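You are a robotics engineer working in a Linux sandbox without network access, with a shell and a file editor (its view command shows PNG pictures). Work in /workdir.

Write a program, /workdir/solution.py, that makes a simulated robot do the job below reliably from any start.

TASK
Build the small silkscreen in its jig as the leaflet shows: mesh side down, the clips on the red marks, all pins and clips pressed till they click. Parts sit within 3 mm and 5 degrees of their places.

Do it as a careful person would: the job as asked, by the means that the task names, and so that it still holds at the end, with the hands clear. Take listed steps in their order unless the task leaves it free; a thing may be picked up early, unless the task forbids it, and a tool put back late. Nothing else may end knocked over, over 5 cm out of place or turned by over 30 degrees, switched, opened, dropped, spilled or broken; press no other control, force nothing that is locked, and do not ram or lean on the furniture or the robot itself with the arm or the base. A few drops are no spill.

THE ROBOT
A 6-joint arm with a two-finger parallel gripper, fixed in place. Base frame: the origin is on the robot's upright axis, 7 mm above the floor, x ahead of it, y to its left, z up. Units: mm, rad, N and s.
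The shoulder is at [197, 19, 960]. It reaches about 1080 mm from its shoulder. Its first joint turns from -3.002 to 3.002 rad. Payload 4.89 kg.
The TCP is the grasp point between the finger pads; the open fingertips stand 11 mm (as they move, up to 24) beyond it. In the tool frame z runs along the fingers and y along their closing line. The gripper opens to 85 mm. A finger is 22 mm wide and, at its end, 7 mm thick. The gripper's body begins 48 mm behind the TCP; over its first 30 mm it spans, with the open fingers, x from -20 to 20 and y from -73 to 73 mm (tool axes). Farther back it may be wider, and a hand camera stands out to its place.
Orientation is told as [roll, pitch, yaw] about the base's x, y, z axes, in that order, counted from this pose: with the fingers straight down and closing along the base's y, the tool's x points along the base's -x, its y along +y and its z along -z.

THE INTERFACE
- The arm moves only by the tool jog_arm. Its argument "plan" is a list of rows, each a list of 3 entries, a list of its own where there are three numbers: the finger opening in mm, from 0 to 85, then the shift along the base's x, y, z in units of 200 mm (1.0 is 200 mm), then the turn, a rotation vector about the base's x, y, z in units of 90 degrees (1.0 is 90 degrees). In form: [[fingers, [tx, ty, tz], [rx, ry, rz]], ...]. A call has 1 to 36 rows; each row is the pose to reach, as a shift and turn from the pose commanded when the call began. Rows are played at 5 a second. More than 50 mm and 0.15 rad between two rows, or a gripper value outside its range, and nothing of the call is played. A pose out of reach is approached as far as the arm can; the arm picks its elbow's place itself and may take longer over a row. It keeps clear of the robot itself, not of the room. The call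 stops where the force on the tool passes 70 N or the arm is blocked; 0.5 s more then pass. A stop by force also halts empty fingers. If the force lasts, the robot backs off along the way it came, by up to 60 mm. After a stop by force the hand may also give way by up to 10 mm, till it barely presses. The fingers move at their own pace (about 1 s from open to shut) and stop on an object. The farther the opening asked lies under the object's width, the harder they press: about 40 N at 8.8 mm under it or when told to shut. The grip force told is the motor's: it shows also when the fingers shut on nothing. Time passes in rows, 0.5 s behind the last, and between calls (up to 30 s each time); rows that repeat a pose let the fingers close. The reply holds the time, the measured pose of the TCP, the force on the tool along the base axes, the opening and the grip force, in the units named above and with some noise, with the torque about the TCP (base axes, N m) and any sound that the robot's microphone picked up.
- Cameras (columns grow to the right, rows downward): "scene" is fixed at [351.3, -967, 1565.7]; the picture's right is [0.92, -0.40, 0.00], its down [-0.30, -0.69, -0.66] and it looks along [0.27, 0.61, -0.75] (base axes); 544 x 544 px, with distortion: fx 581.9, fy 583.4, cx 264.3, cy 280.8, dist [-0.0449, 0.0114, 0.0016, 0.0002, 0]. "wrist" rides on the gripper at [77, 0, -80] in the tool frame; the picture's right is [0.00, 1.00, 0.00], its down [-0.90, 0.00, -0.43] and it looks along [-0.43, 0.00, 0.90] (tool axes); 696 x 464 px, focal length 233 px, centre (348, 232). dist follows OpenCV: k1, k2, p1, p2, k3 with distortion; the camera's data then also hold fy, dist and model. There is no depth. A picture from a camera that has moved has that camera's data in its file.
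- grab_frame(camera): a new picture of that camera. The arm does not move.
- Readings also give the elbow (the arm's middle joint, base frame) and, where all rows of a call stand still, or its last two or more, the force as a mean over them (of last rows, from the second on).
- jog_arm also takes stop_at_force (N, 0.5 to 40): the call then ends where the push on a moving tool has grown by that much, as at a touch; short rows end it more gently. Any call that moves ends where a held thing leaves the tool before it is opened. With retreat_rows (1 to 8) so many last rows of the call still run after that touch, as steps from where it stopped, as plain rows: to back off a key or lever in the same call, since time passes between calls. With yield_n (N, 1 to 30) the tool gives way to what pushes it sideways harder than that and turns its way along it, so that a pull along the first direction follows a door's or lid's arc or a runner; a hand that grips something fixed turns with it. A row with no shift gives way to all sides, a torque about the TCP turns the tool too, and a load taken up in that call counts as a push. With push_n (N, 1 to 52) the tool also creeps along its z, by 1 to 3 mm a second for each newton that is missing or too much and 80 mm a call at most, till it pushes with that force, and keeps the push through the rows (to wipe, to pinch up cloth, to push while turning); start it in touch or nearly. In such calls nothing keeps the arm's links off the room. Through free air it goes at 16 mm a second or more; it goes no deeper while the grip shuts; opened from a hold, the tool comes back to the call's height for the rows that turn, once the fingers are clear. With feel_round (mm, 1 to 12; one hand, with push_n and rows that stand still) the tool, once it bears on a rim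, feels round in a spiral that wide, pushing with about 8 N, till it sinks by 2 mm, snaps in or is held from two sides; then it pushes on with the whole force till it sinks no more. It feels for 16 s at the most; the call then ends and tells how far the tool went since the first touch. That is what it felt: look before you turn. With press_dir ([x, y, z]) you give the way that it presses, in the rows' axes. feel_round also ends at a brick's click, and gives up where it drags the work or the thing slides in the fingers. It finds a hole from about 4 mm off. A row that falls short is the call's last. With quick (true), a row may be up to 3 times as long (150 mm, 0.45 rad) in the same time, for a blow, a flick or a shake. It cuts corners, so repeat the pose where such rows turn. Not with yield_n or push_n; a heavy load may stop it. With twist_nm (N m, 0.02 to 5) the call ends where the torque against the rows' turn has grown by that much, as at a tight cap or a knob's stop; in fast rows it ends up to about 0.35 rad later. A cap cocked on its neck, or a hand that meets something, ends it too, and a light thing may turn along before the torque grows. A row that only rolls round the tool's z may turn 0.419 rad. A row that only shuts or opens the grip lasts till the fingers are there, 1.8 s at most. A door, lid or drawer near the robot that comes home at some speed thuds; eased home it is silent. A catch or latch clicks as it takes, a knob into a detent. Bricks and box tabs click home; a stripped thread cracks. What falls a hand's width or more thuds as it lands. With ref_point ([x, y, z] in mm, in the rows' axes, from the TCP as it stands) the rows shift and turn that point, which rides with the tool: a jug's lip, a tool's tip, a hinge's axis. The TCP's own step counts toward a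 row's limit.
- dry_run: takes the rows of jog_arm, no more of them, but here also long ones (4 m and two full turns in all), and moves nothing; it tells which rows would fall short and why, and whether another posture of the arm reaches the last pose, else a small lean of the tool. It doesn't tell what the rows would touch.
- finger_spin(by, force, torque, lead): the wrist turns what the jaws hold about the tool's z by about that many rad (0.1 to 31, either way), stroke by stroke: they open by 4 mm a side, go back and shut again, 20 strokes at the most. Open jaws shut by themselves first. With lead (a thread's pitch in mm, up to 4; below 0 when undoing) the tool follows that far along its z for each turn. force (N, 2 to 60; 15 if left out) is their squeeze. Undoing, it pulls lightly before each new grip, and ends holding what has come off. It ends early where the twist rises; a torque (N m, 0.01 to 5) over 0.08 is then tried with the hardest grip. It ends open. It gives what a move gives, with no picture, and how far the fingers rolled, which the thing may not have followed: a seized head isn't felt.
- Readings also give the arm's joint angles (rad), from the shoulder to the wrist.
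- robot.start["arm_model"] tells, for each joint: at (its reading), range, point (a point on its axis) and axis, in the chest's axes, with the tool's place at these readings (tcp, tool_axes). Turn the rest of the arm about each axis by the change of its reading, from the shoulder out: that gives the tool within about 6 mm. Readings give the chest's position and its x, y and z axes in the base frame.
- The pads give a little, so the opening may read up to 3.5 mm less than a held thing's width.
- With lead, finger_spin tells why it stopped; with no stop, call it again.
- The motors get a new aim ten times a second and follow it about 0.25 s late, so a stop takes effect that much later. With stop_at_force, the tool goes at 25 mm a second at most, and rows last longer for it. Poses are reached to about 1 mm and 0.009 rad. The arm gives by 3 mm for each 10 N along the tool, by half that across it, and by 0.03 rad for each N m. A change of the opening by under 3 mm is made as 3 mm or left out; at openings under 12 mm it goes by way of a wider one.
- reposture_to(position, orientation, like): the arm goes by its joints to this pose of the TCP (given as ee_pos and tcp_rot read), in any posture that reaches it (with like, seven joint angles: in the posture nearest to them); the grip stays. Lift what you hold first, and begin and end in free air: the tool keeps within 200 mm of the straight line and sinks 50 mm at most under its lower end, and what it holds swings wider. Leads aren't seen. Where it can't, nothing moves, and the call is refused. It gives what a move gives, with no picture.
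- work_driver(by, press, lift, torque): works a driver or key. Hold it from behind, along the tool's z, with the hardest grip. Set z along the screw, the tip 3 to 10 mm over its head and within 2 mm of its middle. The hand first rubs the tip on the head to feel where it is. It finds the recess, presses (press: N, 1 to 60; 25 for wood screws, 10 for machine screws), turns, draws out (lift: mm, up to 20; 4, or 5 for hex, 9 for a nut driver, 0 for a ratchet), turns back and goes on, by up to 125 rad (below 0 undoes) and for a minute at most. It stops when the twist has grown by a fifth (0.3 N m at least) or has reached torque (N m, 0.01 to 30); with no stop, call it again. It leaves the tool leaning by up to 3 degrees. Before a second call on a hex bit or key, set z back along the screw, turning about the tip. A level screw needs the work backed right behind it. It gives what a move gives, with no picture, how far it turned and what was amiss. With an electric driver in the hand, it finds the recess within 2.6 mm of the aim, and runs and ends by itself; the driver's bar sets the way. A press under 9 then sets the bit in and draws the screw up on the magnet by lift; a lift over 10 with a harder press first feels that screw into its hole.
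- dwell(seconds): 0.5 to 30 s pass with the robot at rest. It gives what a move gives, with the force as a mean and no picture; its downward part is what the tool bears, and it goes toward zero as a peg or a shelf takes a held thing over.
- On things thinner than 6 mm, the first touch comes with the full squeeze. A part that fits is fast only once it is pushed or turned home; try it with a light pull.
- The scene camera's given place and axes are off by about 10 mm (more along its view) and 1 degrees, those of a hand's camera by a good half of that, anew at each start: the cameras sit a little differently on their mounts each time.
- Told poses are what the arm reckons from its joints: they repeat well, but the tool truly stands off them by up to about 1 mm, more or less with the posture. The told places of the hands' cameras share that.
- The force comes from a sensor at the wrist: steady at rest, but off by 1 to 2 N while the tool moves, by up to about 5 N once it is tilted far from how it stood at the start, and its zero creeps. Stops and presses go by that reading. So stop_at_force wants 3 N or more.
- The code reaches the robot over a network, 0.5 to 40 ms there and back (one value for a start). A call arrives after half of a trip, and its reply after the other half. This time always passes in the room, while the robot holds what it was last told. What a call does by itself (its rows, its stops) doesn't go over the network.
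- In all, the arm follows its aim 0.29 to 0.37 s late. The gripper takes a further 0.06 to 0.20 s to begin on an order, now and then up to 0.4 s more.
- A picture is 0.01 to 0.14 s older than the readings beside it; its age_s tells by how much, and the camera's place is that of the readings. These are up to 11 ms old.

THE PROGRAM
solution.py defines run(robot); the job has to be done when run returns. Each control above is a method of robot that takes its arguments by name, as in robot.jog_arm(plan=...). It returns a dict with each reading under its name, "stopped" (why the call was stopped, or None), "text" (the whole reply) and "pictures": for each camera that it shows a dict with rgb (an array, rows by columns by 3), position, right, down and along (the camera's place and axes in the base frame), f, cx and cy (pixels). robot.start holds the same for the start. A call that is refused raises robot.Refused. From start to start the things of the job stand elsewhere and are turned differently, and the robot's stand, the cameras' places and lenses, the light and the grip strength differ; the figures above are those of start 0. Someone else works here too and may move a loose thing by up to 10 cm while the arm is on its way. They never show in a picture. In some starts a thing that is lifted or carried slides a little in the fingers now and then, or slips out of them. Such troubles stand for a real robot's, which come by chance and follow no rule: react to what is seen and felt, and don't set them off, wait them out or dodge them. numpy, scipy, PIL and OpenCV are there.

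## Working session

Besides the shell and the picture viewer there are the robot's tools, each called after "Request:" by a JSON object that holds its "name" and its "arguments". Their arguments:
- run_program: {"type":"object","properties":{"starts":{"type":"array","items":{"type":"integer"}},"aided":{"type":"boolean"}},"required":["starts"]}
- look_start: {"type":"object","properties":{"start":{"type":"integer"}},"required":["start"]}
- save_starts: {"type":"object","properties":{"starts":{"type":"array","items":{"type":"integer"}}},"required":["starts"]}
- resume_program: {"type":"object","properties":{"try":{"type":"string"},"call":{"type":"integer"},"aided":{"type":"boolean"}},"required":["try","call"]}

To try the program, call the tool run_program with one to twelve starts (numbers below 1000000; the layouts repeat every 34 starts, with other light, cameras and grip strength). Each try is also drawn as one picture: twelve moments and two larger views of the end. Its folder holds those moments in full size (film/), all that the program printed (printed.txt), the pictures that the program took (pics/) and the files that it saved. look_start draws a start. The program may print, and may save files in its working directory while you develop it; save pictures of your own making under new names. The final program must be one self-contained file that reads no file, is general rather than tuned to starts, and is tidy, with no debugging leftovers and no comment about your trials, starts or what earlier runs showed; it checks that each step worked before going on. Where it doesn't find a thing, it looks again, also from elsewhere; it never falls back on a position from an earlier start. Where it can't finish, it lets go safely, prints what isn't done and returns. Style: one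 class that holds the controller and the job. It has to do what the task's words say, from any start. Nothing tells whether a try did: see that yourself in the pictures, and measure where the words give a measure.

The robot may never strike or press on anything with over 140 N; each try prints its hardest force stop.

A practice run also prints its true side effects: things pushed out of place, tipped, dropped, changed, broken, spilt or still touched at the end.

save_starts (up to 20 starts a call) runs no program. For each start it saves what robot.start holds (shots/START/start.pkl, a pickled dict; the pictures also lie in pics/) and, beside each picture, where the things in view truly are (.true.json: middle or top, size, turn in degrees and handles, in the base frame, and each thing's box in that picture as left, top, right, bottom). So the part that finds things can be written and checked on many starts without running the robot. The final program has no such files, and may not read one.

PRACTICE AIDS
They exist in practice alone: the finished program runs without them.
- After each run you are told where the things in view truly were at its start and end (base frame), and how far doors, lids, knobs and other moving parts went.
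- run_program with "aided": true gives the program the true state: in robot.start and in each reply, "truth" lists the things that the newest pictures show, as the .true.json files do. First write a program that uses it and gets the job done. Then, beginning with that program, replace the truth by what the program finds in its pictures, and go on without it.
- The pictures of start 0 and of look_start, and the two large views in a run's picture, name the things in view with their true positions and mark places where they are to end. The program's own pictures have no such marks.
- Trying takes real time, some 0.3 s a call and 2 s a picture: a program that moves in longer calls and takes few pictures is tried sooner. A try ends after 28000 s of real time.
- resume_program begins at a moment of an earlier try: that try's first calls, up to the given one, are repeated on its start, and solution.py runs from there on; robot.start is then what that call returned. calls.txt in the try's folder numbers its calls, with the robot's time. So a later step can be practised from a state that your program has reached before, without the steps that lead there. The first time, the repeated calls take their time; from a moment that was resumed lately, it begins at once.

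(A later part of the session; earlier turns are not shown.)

Request:
{"name": "run_program", "arguments": {"starts": [12,13,14,15,16,17,18,19,20,21,22]}}

```text
start 12: the program ran to its end; ended at 55 s after 38 calls; force stops 0; side effects: none; picture: runs/011_start12/film.png
truly, at the start (base frame, mm): long frame bar middle [439.0, 547.0, 742.0], turned 97.0 degrees; short frame bar middle [287.0, 335.0, 742.0], turned 168.0 degrees; long frame bar middle [330.0, 533.0, 742.0], turned -57.0 degrees; short frame bar middle [377.0, 404.0, 742.0], turned 0.0 degrees; yellow mesh panel middle [827.0, 605.0, 742.0], turned 30.0 degrees; corner pin middle [680.0, 432.0, 739.0], turned 123.0 degrees; corner pin middle [494.0, 429.0, 740.0], turned 67.0 degrees; corner pin middle [594.0, 334.0, 739.0], turned 59.0 degrees; corner pin middle [503.0, 331.0, 739.0], turned -47.0 degrees; red frame clip middle [789.0, 422.0, 740.0], turned 46.0 degrees; red frame clip middle [860.0, 337.0, 740.0], turned -11.0 degrees; red frame clip middle [773.0, 355.0, 740.0], turned -119.0 degrees; red frame clip middle [868.0, 462.0, 740.0], turned 46.0 degrees
truly, at the end (base frame, mm): long frame bar middle [439.0, 547.0, 742.0], turned 97.0 degrees; short frame bar middle [287.0, 335.0, 742.0], turned 168.0 degrees; long frame bar middle [330.0, 533.0, 742.0], turned -57.0 degrees; short frame bar middle [377.0, 404.0, 742.0], turned 0.0 degrees; yellow mesh panel middle [827.0, 605.0, 742.0], turned 30.0 degrees; corner pin middle [680.0, 432.0, 739.0], turned 123.0 degrees; corner pin middle [494.0, 429.0, 740.0], turned 67.0 degrees; corner pin middle [594.0, 334.0, 739.0], turned 59.0 degrees; corner pin middle [503.0, 331.0, 739.0], turned -47.0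 degrees; red frame clip middle [789.0, 422.0, 740.0], turned 46.0 degrees; red frame clip middle [860.0, 337.0, 740.0], turned -11.0 degrees; red frame clip middle [773.0, 355.0, 740.0], turned -119.0 degrees; red frame clip middle [868.0, 462.0, 740.0], turned 46.0 degrees; silkscreen leaflet middle [605.0, 829.0, 865.0], turned 3.0 degrees; worn rubber middle [989.0, 556.0, 737.0], turned 90.0 degrees
741.2 [ -2.022  -3.625 -10.081   0.012  -0.011   0.004] 0.82 11

start 13: the program ran to its end; ended at 54 s after 38 calls; force stops 0; side effects: none; picture: runs/011_start13/film.png
truly, at the start (base frame, mm): long frame bar middle [283.0, 552.0, 755.0], turned 89.0 degrees; short frame bar middle [419.0, 324.0, 755.0], turned 162.0 degrees; long frame bar middle [231.0, 553.0, 755.0], turned 89.0 degrees; short frame bar middle [221.0, 385.0, 755.0], turned -162.0 degrees; yellow mesh panel middle [716.0, 532.0, 756.0], turned -79.0 degrees; corner pin middle [567.0, 388.0, 752.0], turned 54.0 degrees; corner pin middle [303.0, 597.0, 754.0], turned -176.0 degrees; corner pin middle [151.0, 587.0, 752.0], turned 133.0 degrees; corner pin middle [508.0, 427.0, 752.0], turned 66.0 degrees; red frame clip middle [625.0, 402.0, 753.0], turned 10.0 degrees; red frame clip middle [376.0, 425.0, 753.0], turned 105.0 degrees; red frame clip middle [740.0, 370.0, 753.0], turned -163.0 degrees; red frame clip middle [619.0, 323.0, 753.0], turned 151.0 degrees; brass thumb nut middle [-87.0, 438.0, 753.0], turned -1.0 degrees; green pilot lens middle [-116.0, 511.0, 771.0], turned -1.0 degrees; framed glass middle [-5.0, 646.0, 751.0], turned 89.0 degrees
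truly, at the end (base frame, mm): long frame bar middle [283.0, 552.0, 755.0], turned 89.0 degrees; short frame bar middle [419.0, 324.0, 755.0], turned 162.0 degrees; long frame bar middle [231.0, 553.0, 755.0], turned 89.0 degrees; short frame bar middle [221.0, 385.0, 755.0], turned -162.0 degrees; yellow mesh panel middle [716.0, 532.0, 756.0], turned -79.0 degrees; corner pin middle [567.0, 388.0, 752.0], turned 54.0 degrees; corner pin middle [303.0, 597.0, 754.0], turned -176.0 degrees; corner pin middle [151.0, 587.0, 752.0], turned 133.0 degrees; corner pin middle [508.0, 427.0, 752.0], turned 66.0 degrees; red frame clip middle [625.0, 402.0, 753.0], turned 10.0 degrees; red frame clip middle [376.0, 425.0, 753.0], turned 105.0 degrees; red frame clip middle [740.0, 370.0, 753.0], turned -163.0 degrees; red frame clip middle [619.0, 323.0, 753.0], turned 151.0 degrees; silkscreen leaflet middle [425.0, 816.0, 878.0], turned 2.0 degrees; worn rubber middle [839.0, 542.0, 750.0], turned 89.0 degrees
754.5 [ 1.802 -4.277 -6.143 -0.001  0.008 -0.001] 0.82 11

start 14: the program ran to its end; ended at 55 s after 38 calls; force stops 0; side effects: none; picture: runs/011_start14/film.png
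truly, at the start (base frame, mm): long frame bar middle [567.0, -502.0, 755.0], turned -2.0 degrees; short frame bar middle [373.0, -409.0, 755.0], turned -105.0 degrees; long frame bar middle [583.0, -425.0, 755.0], turned -16.0 degrees; short frame bar middle [437.0, -410.0, 755.0], turned -94.0 degrees; yellow mesh panel middle [571.0, -889.0, 755.0], turned -9.0 degrees; corner pin middle [373.0, -542.0, 752.0], turned -92.0 degrees; corner pin middle [351.0, -705.0, 752.0], turned 127.0 degrees; corner pin middle [374.0, -846.0, 752.0], turned 79.0 degrees; corner pin middle [393.0, -940.0, 752.0], turned -102.0 degrees; red frame clip middle [346.0, -780.0, 753.0], turned 28.0 degrees; red frame clip middle [430.0, -832.0, 753.0], turned -126.0 degrees; red frame clip middle [446.0, -699.0, 753.0], turned 19.0 degrees; red frame clip middle [446.0, -627.0, 753.0], turned -71.0 degrees
truly, at the end (base frame, mm): long frame bar middle [567.0, -502.0, 755.0], turned -2.0 degrees; short frame bar middle [373.0, -409.0, 755.0], turned -105.0 degrees; long frame bar middle [583.0, -425.0, 755.0], turned -16.0 degrees; short frame bar middle [437.0, -410.0, 755.0], turned -94.0 degrees; yellow mesh panel middle [571.0, -889.0, 755.0], turned -9.0 degrees; corner pin middle [373.0, -542.0, 752.0], turned -92.0 degrees; corner pin middle [351.0, -705.0, 752.0], turned 127.0 degrees; corner pin middle [374.0, -846.0, 752.0], turned 79.0 degrees; corner pin middle [393.0, -940.0, 752.0], turned -102.0 degrees; red frame clip middle [346.0, -780.0, 753.0], turned 28.0 degrees; red frame clip middle [430.0, -832.0, 753.0], turned -126.0 degrees; red frame clip middle [446.0, -699.0, 753.0], turned 19.0 degrees; red frame clip middle [446.0, -627.0, 753.0], turned -71.0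 degrees; silkscreen leaflet middle [837.0, -661.0, 878.0], turned -81.0 degrees; worn rubber middle [550.0, -1034.0, 750.0], turned -4.0 degrees
755.2 [-3.084 -2.769 14.823 -0.003  0.008  0.004] 0.85 11

start 15: the program ran to its end; ended at 54 s after 38 calls; force stops 0; side effects: none; picture: runs/011_start15/film.png
truly, at the start (base frame, mm): long frame bar middle [624.0, -213.0, 756.0], turned 1.0 degrees; short frame bar middle [429.0, -267.0, 756.0], turned -82.0 degrees; long frame bar middle [650.0, -257.0, 756.0], turned 0.0 degrees; short frame bar middle [492.0, -278.0, 756.0], turned -90.0 degrees; yellow mesh panel middle [583.0, -715.0, 756.0], turned -3.0 degrees; corner pin middle [650.0, -308.0, 752.0], turned 87.0 degrees; corner pin middle [607.0, -361.0, 756.0], turned 107.0 degrees; corner pin middle [760.0, -507.0, 754.0], turned 160.0 degrees; corner pin middle [489.0, -445.0, 752.0], turned -103.0 degrees; red frame clip middle [397.0, -474.0, 753.0], turned -119.0 degrees; red frame clip middle [418.0, -709.0, 753.0], turned -59.0 degrees; red frame clip middle [446.0, -619.0, 753.0], turned 143.0 degrees; red frame clip middle [502.0, -500.0, 753.0], turned 91.0 degrees
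truly, at the end (base frame, mm): long frame bar middle [624.0, -213.0, 756.0], turned 1.0 degrees; short frame bar middle [429.0, -267.0, 756.0], turned -82.0 degrees; long frame bar middle [650.0, -257.0, 756.0], turned 0.0 degrees; short frame bar middle [492.0, -278.0, 756.0], turned -90.0 degrees; yellow mesh panel middle [583.0, -715.0, 756.0], turned -3.0 degrees; corner pin middle [650.0, -308.0, 752.0], turned 87.0 degrees; corner pin middle [607.0, -361.0, 756.0], turned 107.0 degrees; corner pin middle [760.0, -507.0, 754.0], turned 160.0 degrees; corner pin middle [489.0, -445.0, 752.0], turned -103.0 degrees; red frame clip middle [397.0, -474.0, 753.0], turned -119.0 degrees; red frame clip middle [418.0, -709.0, 753.0], turned -59.0 degrees; red frame clip middle [446.0, -619.0, 753.0], turned 143.0 degrees; red frame clip middle [502.0, -500.0, 753.0], turned 91.0 degrees; silkscreen leaflet middle [870.0, -520.0, 878.0], turned -85.0 degrees; worn rubber middle [645.0, -879.0, 750.0], turned 2.0 degrees
754.7 [-1.883  0.361 -3.447 -0.012  0.01   0.009] 0.87 11

start 16: the program ran to its end; ended at 54 s after 38 calls; force stops 0; side effects: none; picture: runs/011_start16/film.png
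truly, at the start (base frame, mm): long frame bar middle [601.0, -362.0, 753.0], turned -7.0 degrees; short frame bar middle [473.0, -237.0, 753.0], turned 94.0 degrees; long frame bar middle [610.0, -298.0, 753.0], turned 0.0 degrees; short frame bar middle [591.0, -245.0, 753.0], turned -175.0 degrees; yellow mesh panel middle [549.0, -761.0, 754.0], turned 11.0 degrees; corner pin middle [394.0, -559.0, 750.0], turned -59.0 degrees; corner pin middle [535.0, -190.0, 751.0], turned 138.0 degrees; corner pin middle [393.0, -292.0, 750.0], turned 83.0 degrees; corner pin middle [573.0, -650.0, 750.0], turned -66.0 degrees; red frame clip middle [387.0, -710.0, 751.0], turned -2.0 degrees; red frame clip middle [598.0, -659.0, 751.0], turned -77.0 degrees; red frame clip middle [695.0, -661.0, 751.0], turned -94.0 degrees; red frame clip middle [377.0, -775.0, 751.0], turned -178.0 degrees
truly, at the end (base frame, mm): long frame bar middle [601.0, -362.0, 753.0], turned -7.0 degrees; short frame bar middle [473.0, -237.0, 753.0], turned 94.0 degrees; long frame bar middle [610.0, -298.0, 753.0], turned 0.0 degrees; short frame bar middle [591.0, -245.0, 753.0], turned -175.0 degrees; yellow mesh panel middle [549.0, -761.0, 754.0], turned 11.0 degrees; corner pin middle [394.0, -559.0, 750.0], turned -59.0 degrees; corner pin middle [535.0, -190.0, 751.0], turned 138.0 degrees; corner pin middle [393.0, -292.0, 750.0], turned 83.0 degrees; corner pin middle [573.0, -650.0, 750.0], turned -66.0 degrees; red frame clip middle [387.0, -710.0, 751.0], turned -2.0 degrees; red frame clip middle [598.0, -659.0, 751.0], turned -77.0 degrees; red frame clip middle [695.0, -661.0, 751.0], turned -94.0 degrees; red frame clip middle [377.0, -775.0, 751.0], turned -178.0 degrees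; silkscreen leaflet middle [853.0, -454.0, 876.0], turned -93.0 degrees; worn rubber middle [602.0, -903.0, 748.0], turned 0.0 degrees
751.8 [  1.651   0.033 -15.597   0.012   0.001  -0.002] 0.84 11

start 17: the program ran to its end; ended at 55 s after 38 calls; force stops 0; side effects: none; picture: runs/011_start17/film.png
truly, at the start (base frame, mm): long frame bar middle [692.0, -367.0, 742.0], turned -4.0 degrees; short frame bar middle [461.0, -301.0, 742.0], turned -93.0 degrees; long frame bar middle [668.0, -316.0, 742.0], turned -1.0 degrees; short frame bar middle [723.0, -275.0, 742.0], turned 0.0 degrees; yellow mesh panel middle [715.0, -766.0, 742.0], turned -83.0 degrees; corner pin middle [724.0, -398.0, 739.0], turned -153.0 degrees; corner pin middle [517.0, -714.0, 740.0], turned -41.0 degrees; corner pin middle [525.0, -345.0, 739.0], turned 60.0 degrees; corner pin middle [546.0, -509.0, 739.0], turned 179.0 degrees; red frame clip middle [440.0, -505.0, 740.0], turned -111.0 degrees; red frame clip middle [582.0, -689.0, 740.0], turned -99.0 degrees; red frame clip middle [464.0, -781.0, 740.0], turned 124.0 degrees; red frame clip middle [531.0, -794.0, 740.0], turned -38.0 degrees; green pilot lens middle [646.0, 24.0, 758.0], turned -92.0 degrees; red fuse carrier middle [647.0, 64.0, 753.0], turned -92.0 degrees; brass thumb nut middle [573.0, -4.0, 740.0], turned -92.0 degrees
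truly, at the end (base frame, mm): long frame bar middle [692.0, -367.0, 742.0], turned -4.0 degrees; short frame bar middle [461.0, -301.0, 742.0], turned -93.0 degrees; long frame bar middle [668.0, -316.0, 742.0], turned -1.0 degrees; short frame bar middle [723.0, -275.0, 742.0], turned 0.0 degrees; yellow mesh panel middle [715.0, -766.0, 742.0], turned -83.0 degrees; corner pin middle [724.0, -398.0, 739.0], turned -153.0 degrees; corner pin middle [517.0, -714.0, 740.0], turned -41.0 degrees; corner pin middle [525.0, -345.0, 739.0], turned 60.0 degrees; corner pin middle [546.0, -509.0, 739.0], turned 179.0 degrees; red frame clip middle [440.0, -505.0, 740.0], turned -111.0 degrees; red frame clip middle [582.0, -689.0, 740.0], turned -99.0 degrees; red frame clip middle [464.0, -781.0, 740.0], turned 124.0 degrees; red frame clip middle [531.0, -794.0, 740.0], turned -38.0 degrees; silkscreen leaflet middle [928.0, -555.0, 865.0], turned -98.0 degrees; worn rubber middle [667.0, -931.0, 737.0], turned -2.0 degrees
741.4 [-3.232  0.314  2.166 -0.009 -0.     0.013] 0.85 11

start 18: the program ran to its end; ended at 58 s after 38 calls; force stops 0; side effects: none; picture: runs/011_start18/film.png
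truly, at the start (base frame, mm): long frame bar middle [674.0, -391.0, 749.0], turned -5.0 degrees; short frame bar middle [477.0, -271.0, 749.0], turned -79.0 degrees; long frame bar middle [797.0, -269.0, 749.0], turned 25.0 degrees; short frame bar middle [543.0, -338.0, 749.0], turned -92.0 degrees; yellow mesh panel middle [641.0, -797.0, 749.0], turned 64.0 degrees; corner pin middle [627.0, -288.0, 746.0], turned -55.0 degrees; corner pin middle [504.0, -711.0, 747.0], turned 176.0 degrees; corner pin middle [770.0, -617.0, 750.0], turned -16.0 degrees; corner pin middle [460.0, -410.0, 746.0], turned -55.0 degrees; red frame clip middle [550.0, -572.0, 747.0], turned -170.0 degrees; red frame clip middle [475.0, -827.0, 747.0], turned -91.0 degrees; red frame clip middle [547.0, -652.0, 747.0], turned 96.0 degrees; red frame clip middle [447.0, -720.0, 747.0], turned 38.0 degrees
truly, at the end (base frame, mm): long frame bar middle [674.0, -391.0, 749.0], turned -5.0 degrees; short frame bar middle [477.0, -271.0, 749.0], turned -79.0 degrees; long frame bar middle [797.0, -269.0, 749.0], turned 25.0 degrees; short frame bar middle [543.0, -338.0, 749.0], turned -92.0 degrees; yellow mesh panel middle [641.0, -797.0, 749.0], turned 64.0 degrees; corner pin middle [504.0, -711.0, 747.0], turned 176.0 degrees; corner pin middle [770.0, -617.0, 750.0], turned -16.0 degrees; corner pin middle [460.0, -410.0, 746.0], turned -55.0 degrees; red frame clip middle [550.0, -572.0, 747.0], turned -170.0 degrees; red frame clip middle [475.0, -827.0, 747.0], turned -91.0 degrees; red frame clip middle [547.0, -652.0, 747.0], turned 96.0 degrees; red frame clip middle [447.0, -720.0, 747.0], turned 38.0 degrees; silkscreen leaflet middle [915.0, -592.0, 872.0], turned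 -92.0 degrees; worn rubber middle [657.0, -943.0, 744.0], turned -4.0 degrees
749.0 [-1.853 -4.308 -9.138  0.014  0.003  0.001] 0.85 11

start 19: the program ran to its end; ended at 55 s after 38 calls; force stops 0; side effects: none; picture: runs/011_start19/film.png
truly, at the start (base frame, mm): long frame bar middle [623.0, -475.0, 741.0], turned -5.0 degrees; short frame bar middle [424.0, -402.0, 741.0], turned -86.0 degrees; long frame bar middle [628.0, -410.0, 741.0], turned -1.0 degrees; short frame bar middle [472.0, -413.0, 741.0], turned -93.0 degrees; yellow mesh panel middle [593.0, -862.0, 741.0], turned -71.0 degrees; corner pin middle [473.0, -850.0, 738.0], turned 20.0 degrees; corner pin middle [395.0, -861.0, 739.0], turned -122.0 degrees; corner pin middle [636.0, -322.0, 738.0], turned 90.0 degrees; corner pin middle [400.0, -580.0, 738.0], turned 32.0 degrees; red frame clip middle [479.0, -769.0, 738.0], turned -180.0 degrees; red frame clip middle [489.0, -700.0, 738.0], turned 13.0 degrees; red frame clip middle [409.0, -922.0, 738.0], turned 65.0 degrees; red frame clip middle [398.0, -771.0, 738.0], turned -174.0 degrees
truly, at the end (base frame, mm): long frame bar middle [623.0, -475.0, 741.0], turned -5.0 degrees; short frame bar middle [424.0, -402.0, 741.0], turned -86.0 degrees; long frame bar middle [628.0, -410.0, 741.0], turned -1.0 degrees; short frame bar middle [472.0, -413.0, 741.0], turned -93.0 degrees; yellow mesh panel middle [593.0, -862.0, 741.0], turned -71.0 degrees; corner pin middle [473.0, -850.0, 738.0], turned 20.0 degrees; corner pin middle [395.0, -861.0, 739.0], turned -122.0 degrees; corner pin middle [636.0, -322.0, 738.0], turned 90.0 degrees; corner pin middle [400.0, -580.0, 738.0], turned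 32.0 degrees; red frame clip middle [479.0, -769.0, 738.0], turned -180.0 degrees; red frame clip middle [489.0, -700.0, 738.0], turned 13.0 degrees; red frame clip middle [409.0, -922.0, 738.0], turned 65.0 degrees; red frame clip middle [398.0, -771.0, 738.0], turned -174.0 degrees; silkscreen leaflet middle [882.0, -661.0, 863.0], turned -103.0 degrees; worn rubber middle [618.0, -1018.0, 735.0], turned -1.0 degrees
739.4 [ 0.918 -0.854  4.031  0.015 -0.003  0.002] 0.85 11

start 20: the program ran to its end; ended at 53 s after 38 calls; force stops 0; side effects: none; picture: runs/011_start20/film.png
truly, at the start (base frame, mm): long frame bar middle [391.0, -418.0, 745.0], turned -81.0 degrees; short frame bar middle [574.0, -262.0, 745.0], turned 128.0 degrees; long frame bar middle [498.0, -482.0, 745.0], turned -84.0 degrees; short frame bar middle [439.0, -279.0, 745.0], turned 95.0 degrees; yellow mesh panel middle [640.0, -732.0, 745.0], turned 3.0 degrees; corner pin middle [551.0, -667.0, 743.0], turned -43.0 degrees; corner pin middle [660.0, -648.0, 746.0], turned -134.0 degrees; corner pin middle [472.0, -698.0, 742.0], turned 132.0 degrees; corner pin middle [518.0, -779.0, 742.0], turned -116.0 degrees; red frame clip middle [430.0, -772.0, 742.0], turned 38.0 degrees; red frame clip middle [409.0, -683.0, 742.0], turned 96.0 degrees; red frame clip middle [571.0, -825.0, 742.0], turned 95.0 degrees; red frame clip middle [395.0, -595.0, 742.0], turned -115.0 degrees
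truly, at the end (base frame, mm): long frame bar middle [391.0, -418.0, 745.0], turned -81.0 degrees; short frame bar middle [574.0, -262.0, 745.0], turned 128.0 degrees; long frame bar middle [498.0, -482.0, 745.0], turned -84.0 degrees; short frame bar middle [439.0, -279.0, 745.0], turned 95.0 degrees; yellow mesh panel middle [640.0, -732.0, 745.0], turned 3.0 degrees; corner pin middle [551.0, -667.0, 743.0], turned -43.0 degrees; corner pin middle [660.0, -648.0, 746.0], turned -134.0 degrees; corner pin middle [472.0, -698.0, 742.0], turned 132.0 degrees; corner pin middle [518.0, -779.0, 742.0], turned -116.0 degrees; red frame clip middle [430.0, -772.0, 742.0], turned 38.0 degrees; red frame clip middle [409.0, -683.0, 742.0], turned 96.0 degrees; red frame clip middle [571.0, -825.0, 742.0], turned 95.0 degrees; red frame clip middle [395.0, -595.0, 742.0], turned -115.0 degrees; silkscreen leaflet middle [844.0, -456.0, 868.0], turned -90.0 degrees; worn rubber middle [644.0, -911.0, 739.0], turned 3.0 degrees
743.9 [-5.702 -4.296 -4.393  0.002  0.002 -0.006] 0.85 11

start 21: the program ran to its end; ended at 56 s after 38 calls; force stops 0; side effects: none; picture: runs/011_start21/film.png
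truly, at the start (base frame, mm): long frame bar middle [671.0, -339.0, 755.0], turned 1.0 degrees; short frame bar middle [454.0, -292.0, 755.0], turned -96.0 degrees; long frame bar middle [676.0, -251.0, 755.0], turned 12.0 degrees; short frame bar middle [541.0, -264.0, 755.0], turned -94.0 degrees; yellow mesh panel middle [667.0, -726.0, 755.0], turned -5.0 degrees; corner pin middle [491.0, -647.0, 752.0], turned 106.0 degrees; corner pin middle [549.0, -440.0, 753.0], turned -179.0 degrees; corner pin middle [427.0, -748.0, 752.0], turned 72.0 degrees; corner pin middle [444.0, -417.0, 752.0], turned -81.0 degrees; red frame clip middle [425.0, -499.0, 752.0], turned -135.0 degrees; red frame clip middle [590.0, -823.0, 752.0], turned 69.0 degrees; red frame clip middle [536.0, -696.0, 752.0], turned 176.0 degrees; red frame clip middle [536.0, -621.0, 752.0], turned 180.0 degrees; green pilot lens middle [668.0, 54.0, 770.0], turned -96.0 degrees; red fuse carrier middle [672.0, 94.0, 766.0], turned -96.0 degrees; plug-in timer middle [677.0, 148.0, 777.0], turned -96.0 degrees
truly, at the end (base frame, mm): long frame bar middle [671.0, -339.0, 755.0], turned 1.0 degrees; short frame bar middle [454.0, -292.0, 755.0], turned -96.0 degrees; long frame bar middle [676.0, -251.0, 755.0], turned 12.0 degrees; short frame bar middle [541.0, -264.0, 755.0], turned -94.0 degrees; yellow mesh panel middle [667.0, -726.0, 755.0], turned -5.0 degrees; corner pin middle [491.0, -647.0, 752.0], turned 106.0 degrees; corner pin middle [549.0, -440.0, 753.0], turned -179.0 degrees; corner pin middle [427.0, -748.0, 752.0], turned 72.0 degrees; corner pin middle [444.0, -417.0, 752.0], turned -81.0 degrees; red frame clip middle [425.0, -499.0, 752.0], turned -135.0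 degrees; red frame clip middle [590.0, -823.0, 752.0], turned 69.0 degrees; red frame clip middle [536.0, -696.0, 752.0], turned 176.0 degrees; red frame clip middle [536.0, -621.0, 752.0], turned 180.0 degrees; silkscreen leaflet middle [921.0, -568.0, 877.0], turned -87.0 degrees; worn rubber middle [629.0, -901.0, 749.0], turned -6.0 degrees
753.5 [-3.478 -8.678 -5.345  0.011  0.003  0.003] 0.85 11

start 22: the program ran to its end; ended at 54 s after 37 calls; force stops 0; side effects: none; picture: runs/011_start22/film.png
truly, at the start (base frame, mm): long frame bar middle [741.0, -471.0, 744.0], turned -53.0 degrees; short frame bar middle [586.0, -227.0, 744.0], turned -128.0 degrees; long frame bar middle [771.0, -266.0, 744.0], turned -145.0 degrees; short frame bar middle [630.0, -278.0, 744.0], turned -150.0 degrees; yellow mesh panel middle [454.0, -666.0, 744.0], turned -44.0 degrees; corner pin middle [498.0, -303.0, 741.0], turned 75.0 degrees; corner pin middle [354.0, -470.0, 742.0], turned 123.0 degrees; corner pin middle [305.0, -696.0, 741.0], turned -78.0 degrees; corner pin middle [570.0, -395.0, 742.0], turned 94.0 degrees; red frame clip middle [366.0, -555.0, 742.0], turned -134.0 degrees; red frame clip middle [432.0, -400.0, 742.0], turned -138.0 degrees; red frame clip middle [263.0, -625.0, 742.0], turned 51.0 degrees; red frame clip middle [411.0, -807.0, 742.0], turned 45.0 degrees; brass thumb nut middle [874.0, -76.0, 742.0], turned -134.0 degrees
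truly, at the end (base frame, mm): long frame bar middle [741.0, -471.0, 744.0], turned -53.0 degrees; short frame bar middle [586.0, -227.0, 744.0], turned -128.0 degrees; long frame bar middle [771.0, -266.0, 744.0], turned -145.0 degrees; short frame bar middle [630.0, -278.0, 744.0], turned -150.0 degrees; yellow mesh panel middle [454.0, -666.0, 744.0], turned -44.0 degrees; corner pin middle [498.0, -303.0, 741.0], turned 75.0 degrees; corner pin middle [354.0, -470.0, 742.0], turned 123.0 degrees; corner pin middle [305.0, -696.0, 741.0], turned -78.0 degrees; corner pin middle [570.0, -395.0, 742.0], turned 94.0 degrees; red frame clip middle [366.0, -555.0, 742.0], turned -134.0 degrees; red frame clip middle [432.0, -400.0, 742.0], turned -138.0 degrees; red frame clip middle [263.0, -625.0, 742.0], turned 51.0 degrees; red frame clip middle [411.0, -807.0, 742.0], turned 45.0 degrees; silkscreen leaflet middle [697.0, -805.0, 867.0], turned -146.0 degrees; worn rubber middle [329.0, -831.0, 739.0], turned -44.0 degrees
744.1 [-1.849  3.465  2.263 -0.004 -0.004  0.003] 0.89 11
```

Request:
{"name": "run_program", "arguments": {"starts": [23,24,25,26,27,28,29,30,31,32,33]}}

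```text
start 23: the program ran to its end; ended at 56 s after 38 calls; force stops 0; side effects: none; picture: runs/012_start23/film.png
truly, at the start (base frame, mm): long frame bar middle [291.0, 571.0, 747.0], turned 90.0 degrees; short frame bar middle [223.0, 385.0, 747.0], turned 4.0 degrees; long frame bar middle [241.0, 533.0, 747.0], turned 85.0 degrees; short frame bar middle [185.0, 567.0, 747.0], turned 91.0 degrees; yellow mesh panel middle [650.0, 605.0, 747.0], turned 87.0 degrees; corner pin middle [322.0, 523.0, 744.0], turned 156.0 degrees; corner pin middle [448.0, 368.0, 745.0], turned 143.0 degrees; corner pin middle [368.0, 674.0, 744.0], turned -35.0 degrees; corner pin middle [346.0, 411.0, 744.0], turned -111.0 degrees; red frame clip middle [713.0, 464.0, 745.0], turned 136.0 degrees; red frame clip middle [746.0, 534.0, 745.0], turned -156.0 degrees; red frame clip middle [598.0, 481.0, 745.0], turned 27.0 degrees; red frame clip middle [673.0, 355.0, 745.0], turned -45.0 degrees
truly, at the end (base frame, mm): long frame bar middle [291.0, 571.0, 747.0], turned 90.0 degrees; short frame bar middle [223.0, 385.0, 747.0], turned 4.0 degrees; long frame bar middle [241.0, 533.0, 747.0], turned 85.0 degrees; short frame bar middle [185.0, 567.0, 747.0], turned 91.0 degrees; yellow mesh panel middle [650.0, 605.0, 747.0], turned 87.0 degrees; corner pin middle [322.0, 523.0, 744.0], turned 156.0 degrees; corner pin middle [448.0, 368.0, 745.0], turned 143.0 degrees; corner pin middle [368.0, 674.0, 744.0], turned -35.0 degrees; corner pin middle [346.0, 411.0, 744.0], turned -111.0 degrees; red frame clip middle [713.0, 464.0, 745.0], turned 136.0 degrees; red frame clip middle [746.0, 534.0, 745.0], turned -156.0 degrees; red frame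 clip middle [598.0, 481.0, 745.0], turned 27.0 degrees; silkscreen leaflet middle [417.0, 849.0, 870.0], turned -3.0 degrees; worn rubber middle [847.0, 579.0, 742.0], turned 90.0 degrees
746.0 [ 1.886  1.996 10.578  0.009  0.005 -0.003] 0.76 11

start 24: the program ran to its end; ended at 55 s after 37 calls; force stops 0; side effects: none; picture: runs/012_start24/film.png
truly, at the start (base frame, mm): long frame bar middle [220.0, 593.0, 758.0], turned 103.0 degrees; short frame bar middle [115.0, 345.0, 758.0], turned 35.0 degrees; long frame bar middle [157.0, 595.0, 758.0], turned -81.0 degrees; short frame bar middle [174.0, 441.0, 758.0], turned 1.0 degrees; yellow mesh panel middle [598.0, 636.0, 758.0], turned 91.0 degrees; corner pin middle [610.0, 513.0, 755.0], turned 29.0 degrees; corner pin middle [486.0, 382.0, 756.0], turned -50.0 degrees; corner pin middle [564.0, 432.0, 755.0], turned 0.0 degrees; corner pin middle [625.0, 409.0, 755.0], turned 146.0 degrees; red frame clip middle [670.0, 500.0, 756.0], turned 52.0 degrees; red frame clip middle [524.0, 493.0, 756.0], turned 96.0 degrees; red frame clip middle [406.0, 390.0, 756.0], turned 54.0 degrees; red frame clip middle [685.0, 409.0, 756.0], turned 178.0 degrees
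truly, at the end (base frame, mm): long frame bar middle [220.0, 593.0, 758.0], turned 103.0 degrees; short frame bar middle [115.0, 345.0, 758.0], turned 35.0 degrees; long frame bar middle [157.0, 595.0, 758.0], turned -81.0 degrees; short frame bar middle [174.0, 441.0, 758.0], turned 1.0 degrees; yellow mesh panel middle [598.0, 636.0, 758.0], turned 91.0 degrees; corner pin middle [610.0, 513.0, 755.0], turned 29.0 degrees; corner pin middle [486.0, 382.0, 756.0], turned -50.0 degrees; corner pin middle [564.0, 432.0, 755.0], turned 0.0 degrees; corner pin middle [625.0, 409.0, 755.0], turned 146.0 degrees; red frame clip middle [670.0, 500.0, 756.0], turned 52.0 degrees; red frame clip middle [524.0, 493.0, 756.0], turned 96.0 degrees; red frame clip middle [406.0, 390.0, 756.0], turned 54.0 degrees; red frame clip middle [685.0, 409.0, 756.0], turned 178.0 degrees; silkscreen leaflet middle [479.0, 876.0, 881.0], turned -8.0 degrees; worn rubber middle [777.0, 650.0, 753.0], turned 96.0 degrees
757.2 [-3.398 -7.599 -3.522 -0.006 -0.004  0.002] 0.83 11

start 25: the program ran to its end; ended at 56 s after 38 calls; force stops 0; side effects: none; picture: runs/012_start25/film.png
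truly, at the start (base frame, mm): long frame bar middle [643.0, -246.0, 747.0], turned -4.0 degrees; short frame bar middle [433.0, -198.0, 747.0], turned -100.0 degrees; long frame bar middle [646.0, -188.0, 747.0], turned 3.0 degrees; short frame bar middle [495.0, -176.0, 747.0], turned -90.0 degrees; yellow mesh panel middle [633.0, -594.0, 747.0], turned 180.0 degrees; corner pin middle [662.0, -128.0, 744.0], turned -3.0 degrees; corner pin middle [496.0, -544.0, 745.0], turned 169.0 degrees; corner pin middle [508.0, -370.0, 744.0], turned 86.0 degrees; corner pin middle [431.0, -365.0, 744.0], turned 16.0 degrees; red frame clip middle [472.0, -727.0, 744.0], turned 87.0 degrees; red frame clip middle [440.0, -570.0, 744.0], turned -152.0 degrees; red frame clip middle [447.0, -517.0, 744.0], turned 93.0 degrees; red frame clip middle [545.0, -705.0, 744.0], turned 110.0 degrees
truly, at the end (base frame, mm): long frame bar middle [643.0, -246.0, 747.0], turned -4.0 degrees; short frame bar middle [433.0, -198.0, 747.0], turned -100.0 degrees; long frame bar middle [646.0, -188.0, 747.0], turned 3.0 degrees; short frame bar middle [495.0, -176.0, 747.0], turned -90.0 degrees; yellow mesh panel middle [633.0, -594.0, 747.0], turned 180.0 degrees; corner pin middle [496.0, -544.0, 745.0], turned 169.0 degrees; corner pin middle [508.0, -370.0, 744.0], turned 86.0 degrees; corner pin middle [431.0, -365.0, 744.0], turned 16.0 degrees; red frame clip middle [472.0, -727.0, 744.0], turned 87.0 degrees; red frame clip middle [440.0, -570.0, 744.0], turned -152.0 degrees; red frame clip middle [447.0, -517.0, 744.0], turned 93.0 degrees; red frame clip middle [545.0, -705.0, 744.0], turned 110.0 degrees; silkscreen leaflet middle [901.0, -491.0, 869.0], turned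 -88.0 degrees; worn rubber middle [677.0, -795.0, 741.0], turned 3.0 degrees
745.9 [ 0.396 -3.485  4.043  0.01  -0.     0.006] 0.89 11

start 26: the program ran to its end; ended at 55 s after 38 calls; force stops 0; side effects: none; picture: runs/012_start26/film.png
truly, at the start (base frame, mm): long frame bar middle [753.0, -300.0, 745.0], turned 8.0 degrees; short frame bar middle [520.0, -136.0, 745.0], turned 116.0 degrees; long frame bar middle [756.0, -244.0, 745.0], turned 4.0 degrees; short frame bar middle [600.0, -223.0, 745.0], turned -81.0 degrees; yellow mesh panel middle [811.0, -663.0, 746.0], turned 1.0 degrees; corner pin middle [549.0, -403.0, 742.0], turned 146.0 degrees; corner pin middle [867.0, -159.0, 743.0], turned 110.0 degrees; corner pin middle [550.0, -362.0, 742.0], turned 79.0 degrees; corner pin middle [623.0, -336.0, 742.0], turned -100.0 degrees; red frame clip middle [595.0, -757.0, 743.0], turned 74.0 degrees; red frame clip middle [635.0, -631.0, 743.0], turned 105.0 degrees; red frame clip middle [559.0, -542.0, 743.0], turned 1.0 degrees; red frame clip middle [600.0, -686.0, 743.0], turned -131.0 degrees; brass thumb nut middle [617.0, 79.0, 743.0], turned -86.0 degrees; green pilot lens middle [687.0, 115.0, 761.0], turned -86.0 degrees; brass thumb nut middle [613.0, 135.0, 743.0], turned -86.0 degrees
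truly, at the end (base frame, mm): long frame bar middle [753.0, -300.0, 745.0], turned 8.0 degrees; short frame bar middle [520.0, -136.0, 745.0], turned 116.0 degrees; long frame bar middle [756.0, -244.0, 745.0], turned 4.0 degrees; short frame bar middle [600.0, -223.0, 745.0], turned -81.0 degrees; yellow mesh panel middle [811.0, -663.0, 746.0], turned 1.0 degrees; corner pin middle [549.0, -403.0, 742.0], turned 146.0 degrees; corner pin middle [867.0, -159.0, 743.0], turned 110.0 degrees; corner pin middle [550.0, -362.0, 742.0], turned 79.0 degrees; corner pin middle [623.0, -336.0, 742.0], turned -100.0 degrees; red frame clip middle [595.0, -757.0, 743.0], turned 74.0 degrees; red frame clip middle [635.0, -631.0, 743.0], turned 105.0 degrees; red frame clip middle [559.0, -542.0, 743.0], turned 1.0 degrees; red frame clip middle [600.0, -686.0, 743.0], turned -131.0 degrees; silkscreen leaflet middle [1036.0, -424.0, 868.0], turned -75.0 degrees; worn rubber middle [808.0, -832.0, 740.0], turned 4.0 degrees
745.0 [ 2.747  4.061  1.917 -0.005  0.003 -0.003] 0.88 11

start 27: the program ran to its end; ended at 56 s after 38 calls; force stops 0; side effects: none; picture: runs/012_start27/film.png
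truly, at the start (base frame, mm): long frame bar middle [697.0, -241.0, 751.0], turned -1.0 degrees; short frame bar middle [468.0, -195.0, 751.0], turned -84.0 degrees; long frame bar middle [685.0, -198.0, 751.0], turned 3.0 degrees; short frame bar middle [552.0, -104.0, 751.0], turned 130.0 degrees; yellow mesh panel middle [714.0, -660.0, 751.0], turned 0.0 degrees; corner pin middle [530.0, -619.0, 747.0], turned 142.0 degrees; corner pin middle [707.0, -288.0, 752.0], turned 81.0 degrees; corner pin middle [801.0, -593.0, 749.0], turned -84.0 degrees; corner pin middle [476.0, -665.0, 747.0], turned -154.0 degrees; red frame clip middle [488.0, -562.0, 748.0], turned 28.0 degrees; red frame clip middle [474.0, -455.0, 748.0], turned 175.0 degrees; red frame clip middle [554.0, -708.0, 748.0], turned -175.0 degrees; red frame clip middle [451.0, -321.0, 748.0], turned 80.0 degrees; brass thumb nut middle [549.0, 111.0, 748.0], turned -87.0 degrees; green pilot lens middle [620.0, 145.0, 766.0], turned -87.0 degrees; brass thumb nut middle [547.0, 167.0, 748.0], turned -87.0 degrees
truly, at the end (base frame, mm): long frame bar middle [697.0, -241.0, 751.0], turned -1.0 degrees; short frame bar middle [468.0, -195.0, 751.0], turned -84.0 degrees; long frame bar middle [685.0, -198.0, 751.0], turned 3.0 degrees; short frame bar middle [552.0, -104.0, 751.0], turned 130.0 degrees; yellow mesh panel middle [714.0, -660.0, 751.0], turned 0.0 degrees; corner pin middle [530.0, -619.0, 747.0], turned 142.0 degrees; corner pin middle [707.0, -288.0, 752.0], turned 81.0 degrees; corner pin middle [801.0, -593.0, 749.0], turned -84.0 degrees; corner pin middle [476.0, -665.0, 747.0], turned -154.0 degrees; red frame clip middle [488.0, -562.0, 748.0], turned 28.0 degrees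; red frame clip middle [474.0, -455.0, 748.0], turned 175.0 degrees; red frame clip middle [554.0, -708.0, 748.0], turned -175.0 degrees; red frame clip middle [451.0, -321.0, 748.0], turned 80.0 degrees; silkscreen leaflet middle [968.0, -398.0, 873.0], turned -96.0 degrees; worn rubber middle [716.0, -805.0, 745.0], turned 3.0 degrees
750.4 [ 0.528 -2.404 12.245 -0.004 -0.004  0.   ] 0.87 11

start 28: the program ran to its end; ended at 57 s after 38 calls; force stops 0; side effects: none; picture: runs/012_start28/film.png
truly, at the start (base frame, mm): long frame bar middle [625.0, -402.0, 745.0], turned -5.0 degrees; short frame bar middle [443.0, -330.0, 745.0], turned 87.0 degrees; long frame bar middle [646.0, -273.0, 745.0], turned -162.0 degrees; short frame bar middle [491.0, -326.0, 745.0], turned -89.0 degrees; yellow mesh panel middle [667.0, -756.0, 745.0], turned 8.0 degrees; corner pin middle [515.0, -635.0, 742.0], turned 24.0 degrees; corner pin middle [514.0, -459.0, 743.0], turned 133.0 degrees; corner pin middle [497.0, -686.0, 742.0], turned -32.0 degrees; corner pin middle [499.0, -747.0, 742.0], turned 135.0 degrees; red frame clip middle [419.0, -677.0, 743.0], turned 102.0 degrees; red frame clip middle [408.0, -495.0, 743.0], turned 96.0 degrees; red frame clip middle [621.0, -880.0, 743.0], turned -100.0 degrees; red frame clip middle [421.0, -771.0, 743.0], turned -7.0 degrees
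truly, at the end (base frame, mm): long frame bar middle [625.0, -402.0, 745.0], turned -5.0 degrees; short frame bar middle [443.0, -330.0, 745.0], turned 87.0 degrees; long frame bar middle [646.0, -273.0, 745.0], turned -162.0 degrees; short frame bar middle [491.0, -326.0, 745.0], turned -89.0 degrees; yellow mesh panel middle [667.0, -756.0, 745.0], turned 8.0 degrees; corner pin middle [515.0, -635.0, 742.0], turned 24.0 degrees; corner pin middle [514.0, -459.0, 743.0], turned 133.0 degrees; corner pin middle [497.0, -686.0, 742.0], turned -32.0 degrees; corner pin middle [499.0, -747.0, 742.0], turned 135.0 degrees; red frame clip middle [419.0, -677.0, 743.0], turned 102.0 degrees; red frame clip middle [408.0, -495.0, 743.0], turned 96.0 degrees; red frame clip middle [621.0, -880.0, 743.0], turned -100.0 degrees; red frame clip middle [421.0, -771.0, 743.0], turned -7.0 degrees; silkscreen leaflet middle [902.0, -503.0, 868.0], turned -83.0 degrees; worn rubber middle [634.0, -947.0, 740.0], turned -1.0 degrees
744.7 [ 0.644  4.059 -7.185 -0.003 -0.005 -0.003] 0.89 11

start 29: the program ran to its end; ended at 56 s after 38 calls; force stops 0; side effects: none; picture: runs/012_start29/film.png
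truly, at the start (base frame, mm): long frame bar middle [725.0, -342.0, 751.0], turned -4.0 degrees; short frame bar middle [546.0, -293.0, 751.0], turned -88.0 degrees; long frame bar middle [744.0, -292.0, 751.0], turned -1.0 degrees; short frame bar middle [589.0, -272.0, 751.0], turned -89.0 degrees; yellow mesh panel middle [803.0, -717.0, 751.0], turned -91.0 degrees; corner pin middle [771.0, -199.0, 748.0], turned -154.0 degrees; corner pin middle [519.0, -561.0, 749.0], turned 107.0 degrees; corner pin middle [528.0, -468.0, 748.0], turned 27.0 degrees; corner pin middle [708.0, -746.0, 748.0], turned 17.0 degrees; red frame clip middle [545.0, -655.0, 748.0], turned -141.0 degrees; red frame clip middle [691.0, -676.0, 748.0], turned -150.0 degrees; red frame clip middle [628.0, -656.0, 748.0], turned 177.0 degrees; red frame clip middle [606.0, -593.0, 748.0], turned -111.0 degrees; brass thumb nut middle [612.0, 35.0, 748.0], turned -89.0 degrees; green pilot lens middle [684.0, 67.0, 766.0], turned -89.0 degrees; brass thumb nut middle [611.0, 91.0, 748.0], turned -89.0 degrees
truly, at the end (base frame, mm): long frame bar middle [725.0, -342.0, 751.0], turned -4.0 degrees; short frame bar middle [546.0, -293.0, 751.0], turned -88.0 degrees; long frame bar middle [744.0, -292.0, 751.0], turned -1.0 degrees; short frame bar middle [589.0, -272.0, 751.0], turned -89.0 degrees; yellow mesh panel middle [803.0, -717.0, 751.0], turned -91.0 degrees; corner pin middle [771.0, -199.0, 748.0], turned -154.0 degrees; corner pin middle [519.0, -561.0, 749.0], turned 107.0 degrees; corner pin middle [528.0, -468.0, 748.0], turned 27.0 degrees; corner pin middle [708.0, -746.0, 748.0], turned 17.0 degrees; red frame clip middle [545.0, -655.0, 748.0], turned -141.0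 degrees; red frame clip middle [691.0, -676.0, 748.0], turned -150.0 degrees; red frame clip middle [628.0, -656.0, 748.0], turned 177.0 degrees; red frame clip middle [606.0, -593.0, 748.0], turned -111.0 degrees; silkscreen leaflet middle [977.0, -408.0, 873.0], turned -87.0 degrees; worn rubber middle [753.0, -886.0, 745.0], turned 1.0 degrees
750.0 [-4.386  1.486 -0.021 -0.002 -0.003  0.004] 0.86 11

start 30: the program ran to its end; ended at 57 s after 38 calls; force stops 0; side effects: none; picture: runs/012_start30/film.png
truly, at the start (base frame, mm): long frame bar middle [584.0, -314.0, 750.0], turned -1.0 degrees; short frame bar middle [387.0, -167.0, 750.0], turned 98.0 degrees; long frame bar middle [603.0, -227.0, 750.0], turned 20.0 degrees; short frame bar middle [449.0, -265.0, 750.0], turned -89.0 degrees; yellow mesh panel middle [671.0, -723.0, 750.0], turned -178.0 degrees; corner pin middle [381.0, -284.0, 747.0], turned -130.0 degrees; corner pin middle [503.0, -700.0, 748.0], turned 172.0 degrees; corner pin middle [394.0, -592.0, 747.0], turned -3.0 degrees; corner pin middle [466.0, -779.0, 747.0], turned 134.0 degrees; red frame clip middle [408.0, -732.0, 747.0], turned 68.0 degrees; red frame clip middle [443.0, -548.0, 747.0], turned 167.0 degrees; red frame clip middle [506.0, -628.0, 747.0], turned 53.0 degrees; red frame clip middle [455.0, -414.0, 747.0], turned 110.0 degrees; brass thumb nut middle [481.0, 48.0, 747.0], turned -93.0 degrees
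truly, at the end (base frame, mm): long frame bar middle [584.0, -314.0, 750.0], turned -1.0 degrees; short frame bar middle [387.0, -167.0, 750.0], turned 98.0 degrees; long frame bar middle [603.0, -227.0, 750.0], turned 20.0 degrees; short frame bar middle [449.0, -265.0, 750.0], turned -89.0 degrees; yellow mesh panel middle [671.0, -723.0, 750.0], turned -178.0 degrees; corner pin middle [381.0, -284.0, 747.0], turned -130.0 degrees; corner pin middle [503.0, -700.0, 748.0], turned 172.0 degrees; corner pin middle [394.0, -592.0, 747.0], turned -3.0 degrees; corner pin middle [466.0, -779.0, 747.0], turned 134.0 degrees; red frame clip middle [408.0, -732.0, 747.0], turned 68.0 degrees; red frame clip middle [443.0, -548.0, 747.0], turned 167.0 degrees; red frame clip middle [506.0, -628.0, 747.0], turned 53.0 degrees; red frame clip middle [455.0, -414.0, 747.0], turned 110.0 degrees; silkscreen leaflet middle [831.0, -404.0, 873.0], turned -99.0 degrees; worn rubber middle [561.0, -880.0, 744.0], turned -3.0 degrees
748.9 [ 2.271 -2.144 -5.379 -0.007  0.004  0.001] 0.82 11

start 31: the program ran to its end; ended at 54 s after 38 calls; force stops 0; side effects: none; picture: runs/012_start31/film.png
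truly, at the start (base frame, mm): long frame bar middle [204.0, 609.0, 755.0], turned 95.0 degrees; short frame bar middle [144.0, 440.0, 755.0], turned -6.0 degrees; long frame bar middle [165.0, 596.0, 755.0], turned 96.0 degrees; short frame bar middle [102.0, 560.0, 755.0], turned 102.0 degrees; yellow mesh panel middle [619.0, 757.0, 755.0], turned -74.0 degrees; corner pin middle [405.0, 420.0, 752.0], turned -141.0 degrees; corner pin middle [558.0, 411.0, 753.0], turned -116.0 degrees; corner pin middle [237.0, 600.0, 753.0], turned 176.0 degrees; corner pin middle [321.0, 725.0, 752.0], turned 159.0 degrees; red frame clip middle [229.0, 385.0, 753.0], turned 54.0 degrees; red frame clip middle [636.0, 572.0, 753.0], turned -38.0 degrees; red frame clip middle [538.0, 551.0, 753.0], turned 70.0 degrees; red frame clip middle [613.0, 473.0, 753.0], turned -115.0 degrees
truly, at the end (base frame, mm): long frame bar middle [204.0, 609.0, 755.0], turned 95.0 degrees; short frame bar middle [144.0, 440.0, 755.0], turned -6.0 degrees; long frame bar middle [165.0, 596.0, 755.0], turned 96.0 degrees; short frame bar middle [102.0, 560.0, 755.0], turned 102.0 degrees; yellow mesh panel middle [619.0, 757.0, 755.0], turned -74.0 degrees; corner pin middle [405.0, 420.0, 752.0], turned -141.0 degrees; corner pin middle [558.0, 411.0, 753.0], turned -116.0 degrees; corner pin middle [237.0, 600.0, 753.0], turned 176.0 degrees; corner pin middle [321.0, 725.0, 752.0], turned 159.0 degrees; red frame clip middle [229.0, 385.0, 753.0], turned 54.0 degrees; red frame clip middle [636.0, 572.0, 753.0], turned -38.0 degrees; red frame clip middle [538.0, 551.0, 753.0], turned 70.0 degrees; red frame clip middle [613.0, 473.0, 753.0], turned -115.0 degrees; silkscreen leaflet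 middle [293.0, 881.0, 878.0], turned -3.0 degrees; worn rubber middle [757.0, 665.0, 750.0], turned 95.0 degrees
754.7 [-0.797 -3.569 -2.44  -0.007  0.008  0.009] 0.88 11

start 32: the program ran to its end; ended at 57 s after 38 calls; force stops 0; side effects: none; picture: runs/012_start32/film.png
truly, at the start (base frame, mm): long frame bar middle [586.0, -422.0, 757.0], turned -7.0 degrees; short frame bar middle [401.0, -442.0, 757.0], turned 95.0 degrees; long frame bar middle [719.0, -327.0, 757.0], turned 176.0 degrees; short frame bar middle [582.0, -269.0, 757.0], turned 82.0 degrees; yellow mesh panel middle [613.0, -869.0, 757.0], turned 90.0 degrees; corner pin middle [392.0, -627.0, 753.0], turned -117.0 degrees; corner pin middle [458.0, -307.0, 755.0], turned -177.0 degrees; corner pin middle [424.0, -787.0, 753.0], turned 125.0 degrees; corner pin middle [372.0, -782.0, 753.0], turned 67.0 degrees; red frame clip middle [521.0, -745.0, 754.0], turned 166.0 degrees; red frame clip middle [468.0, -875.0, 754.0], turned -101.0 degrees; red frame clip middle [406.0, -694.0, 754.0], turned 44.0 degrees; red frame clip middle [394.0, -862.0, 754.0], turned 115.0 degrees
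truly, at the end (base frame, mm): long frame bar middle [586.0, -422.0, 757.0], turned -7.0 degrees; short frame bar middle [401.0, -442.0, 757.0], turned 95.0 degrees; long frame bar middle [719.0, -327.0, 757.0], turned 176.0 degrees; short frame bar middle [582.0, -269.0, 757.0], turned 82.0 degrees; yellow mesh panel middle [613.0, -869.0, 757.0], turned 90.0 degrees; corner pin middle [392.0, -627.0, 753.0], turned -117.0 degrees; corner pin middle [458.0, -307.0, 755.0], turned -177.0 degrees; corner pin middle [424.0, -787.0, 753.0], turned 125.0 degrees; corner pin middle [372.0, -782.0, 753.0], turned 67.0 degrees; red frame clip middle [521.0, -745.0, 754.0], turned 166.0 degrees; red frame clip middle [468.0, -875.0, 754.0], turned -101.0 degrees; red frame clip middle [406.0, -694.0, 754.0], turned 44.0 degrees; red frame clip middle [394.0, -862.0, 754.0], turned 115.0 degrees; silkscreen leaflet middle [849.0, -627.0, 879.0], turned -95.0 degrees; worn rubber middle [578.0, -994.0, 751.0], turned -6.0 degrees
755.3 [-6.052  2.089 -6.519 -0.006 -0.006 -0.001] 0.85 11

start 33: the program ran to its end; ended at 55 s after 38 calls; force stops 0; side effects: none; picture: runs/012_start33/film.png
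truly, at the start (base frame, mm): long frame bar middle [533.0, -441.0, 742.0], turned -12.0 degrees; short frame bar middle [382.0, -313.0, 742.0], turned -117.0 degrees; long frame bar middle [586.0, -367.0, 742.0], turned -17.0 degrees; short frame bar middle [629.0, -303.0, 742.0], turned 174.0 degrees; yellow mesh panel middle [566.0, -841.0, 743.0], turned 81.0 degrees; corner pin middle [544.0, -737.0, 739.0], turned 166.0 degrees; corner pin middle [339.0, -878.0, 740.0], turned 118.0 degrees; corner pin middle [432.0, -855.0, 739.0], turned 25.0 degrees; corner pin middle [421.0, -553.0, 739.0], turned -140.0 degrees; red frame clip middle [464.0, -766.0, 740.0], turned 56.0 degrees; red frame clip middle [385.0, -760.0, 740.0], turned -34.0 degrees; red frame clip middle [325.0, -503.0, 740.0], turned 37.0 degrees; red frame clip middle [343.0, -641.0, 740.0], turned 138.0 degrees
truly, at the end (base frame, mm): long frame bar middle [533.0, -441.0, 742.0], turned -12.0 degrees; short frame bar middle [382.0, -313.0, 742.0], turned -117.0 degrees; long frame bar middle [586.0, -367.0, 742.0], turned -17.0 degrees; short frame bar middle [629.0, -303.0, 742.0], turned 174.0 degrees; yellow mesh panel middle [566.0, -841.0, 743.0], turned 81.0 degrees; corner pin middle [544.0, -737.0, 739.0], turned 166.0 degrees; corner pin middle [339.0, -878.0, 740.0], turned 118.0 degrees; corner pin middle [432.0, -855.0, 739.0], turned 25.0 degrees; corner pin middle [421.0, -553.0, 739.0], turned -140.0 degrees; red frame clip middle [464.0, -766.0, 740.0], turned 56.0 degrees; red frame clip middle [385.0, -760.0, 740.0], turned -34.0 degrees; red frame clip middle [325.0, -503.0, 740.0], turned 37.0 degrees; red frame clip middle [343.0, -641.0, 740.0], turned 138.0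 degrees; silkscreen leaflet middle [816.0, -682.0, 865.0], turned -86.0 degrees; worn rubber middle [523.0, -984.0, 737.0], turned -6.0 degrees
741.6 [ 4.171 -0.837 -3.665 -0.005  0.001 -0.002] 0.88 11
```

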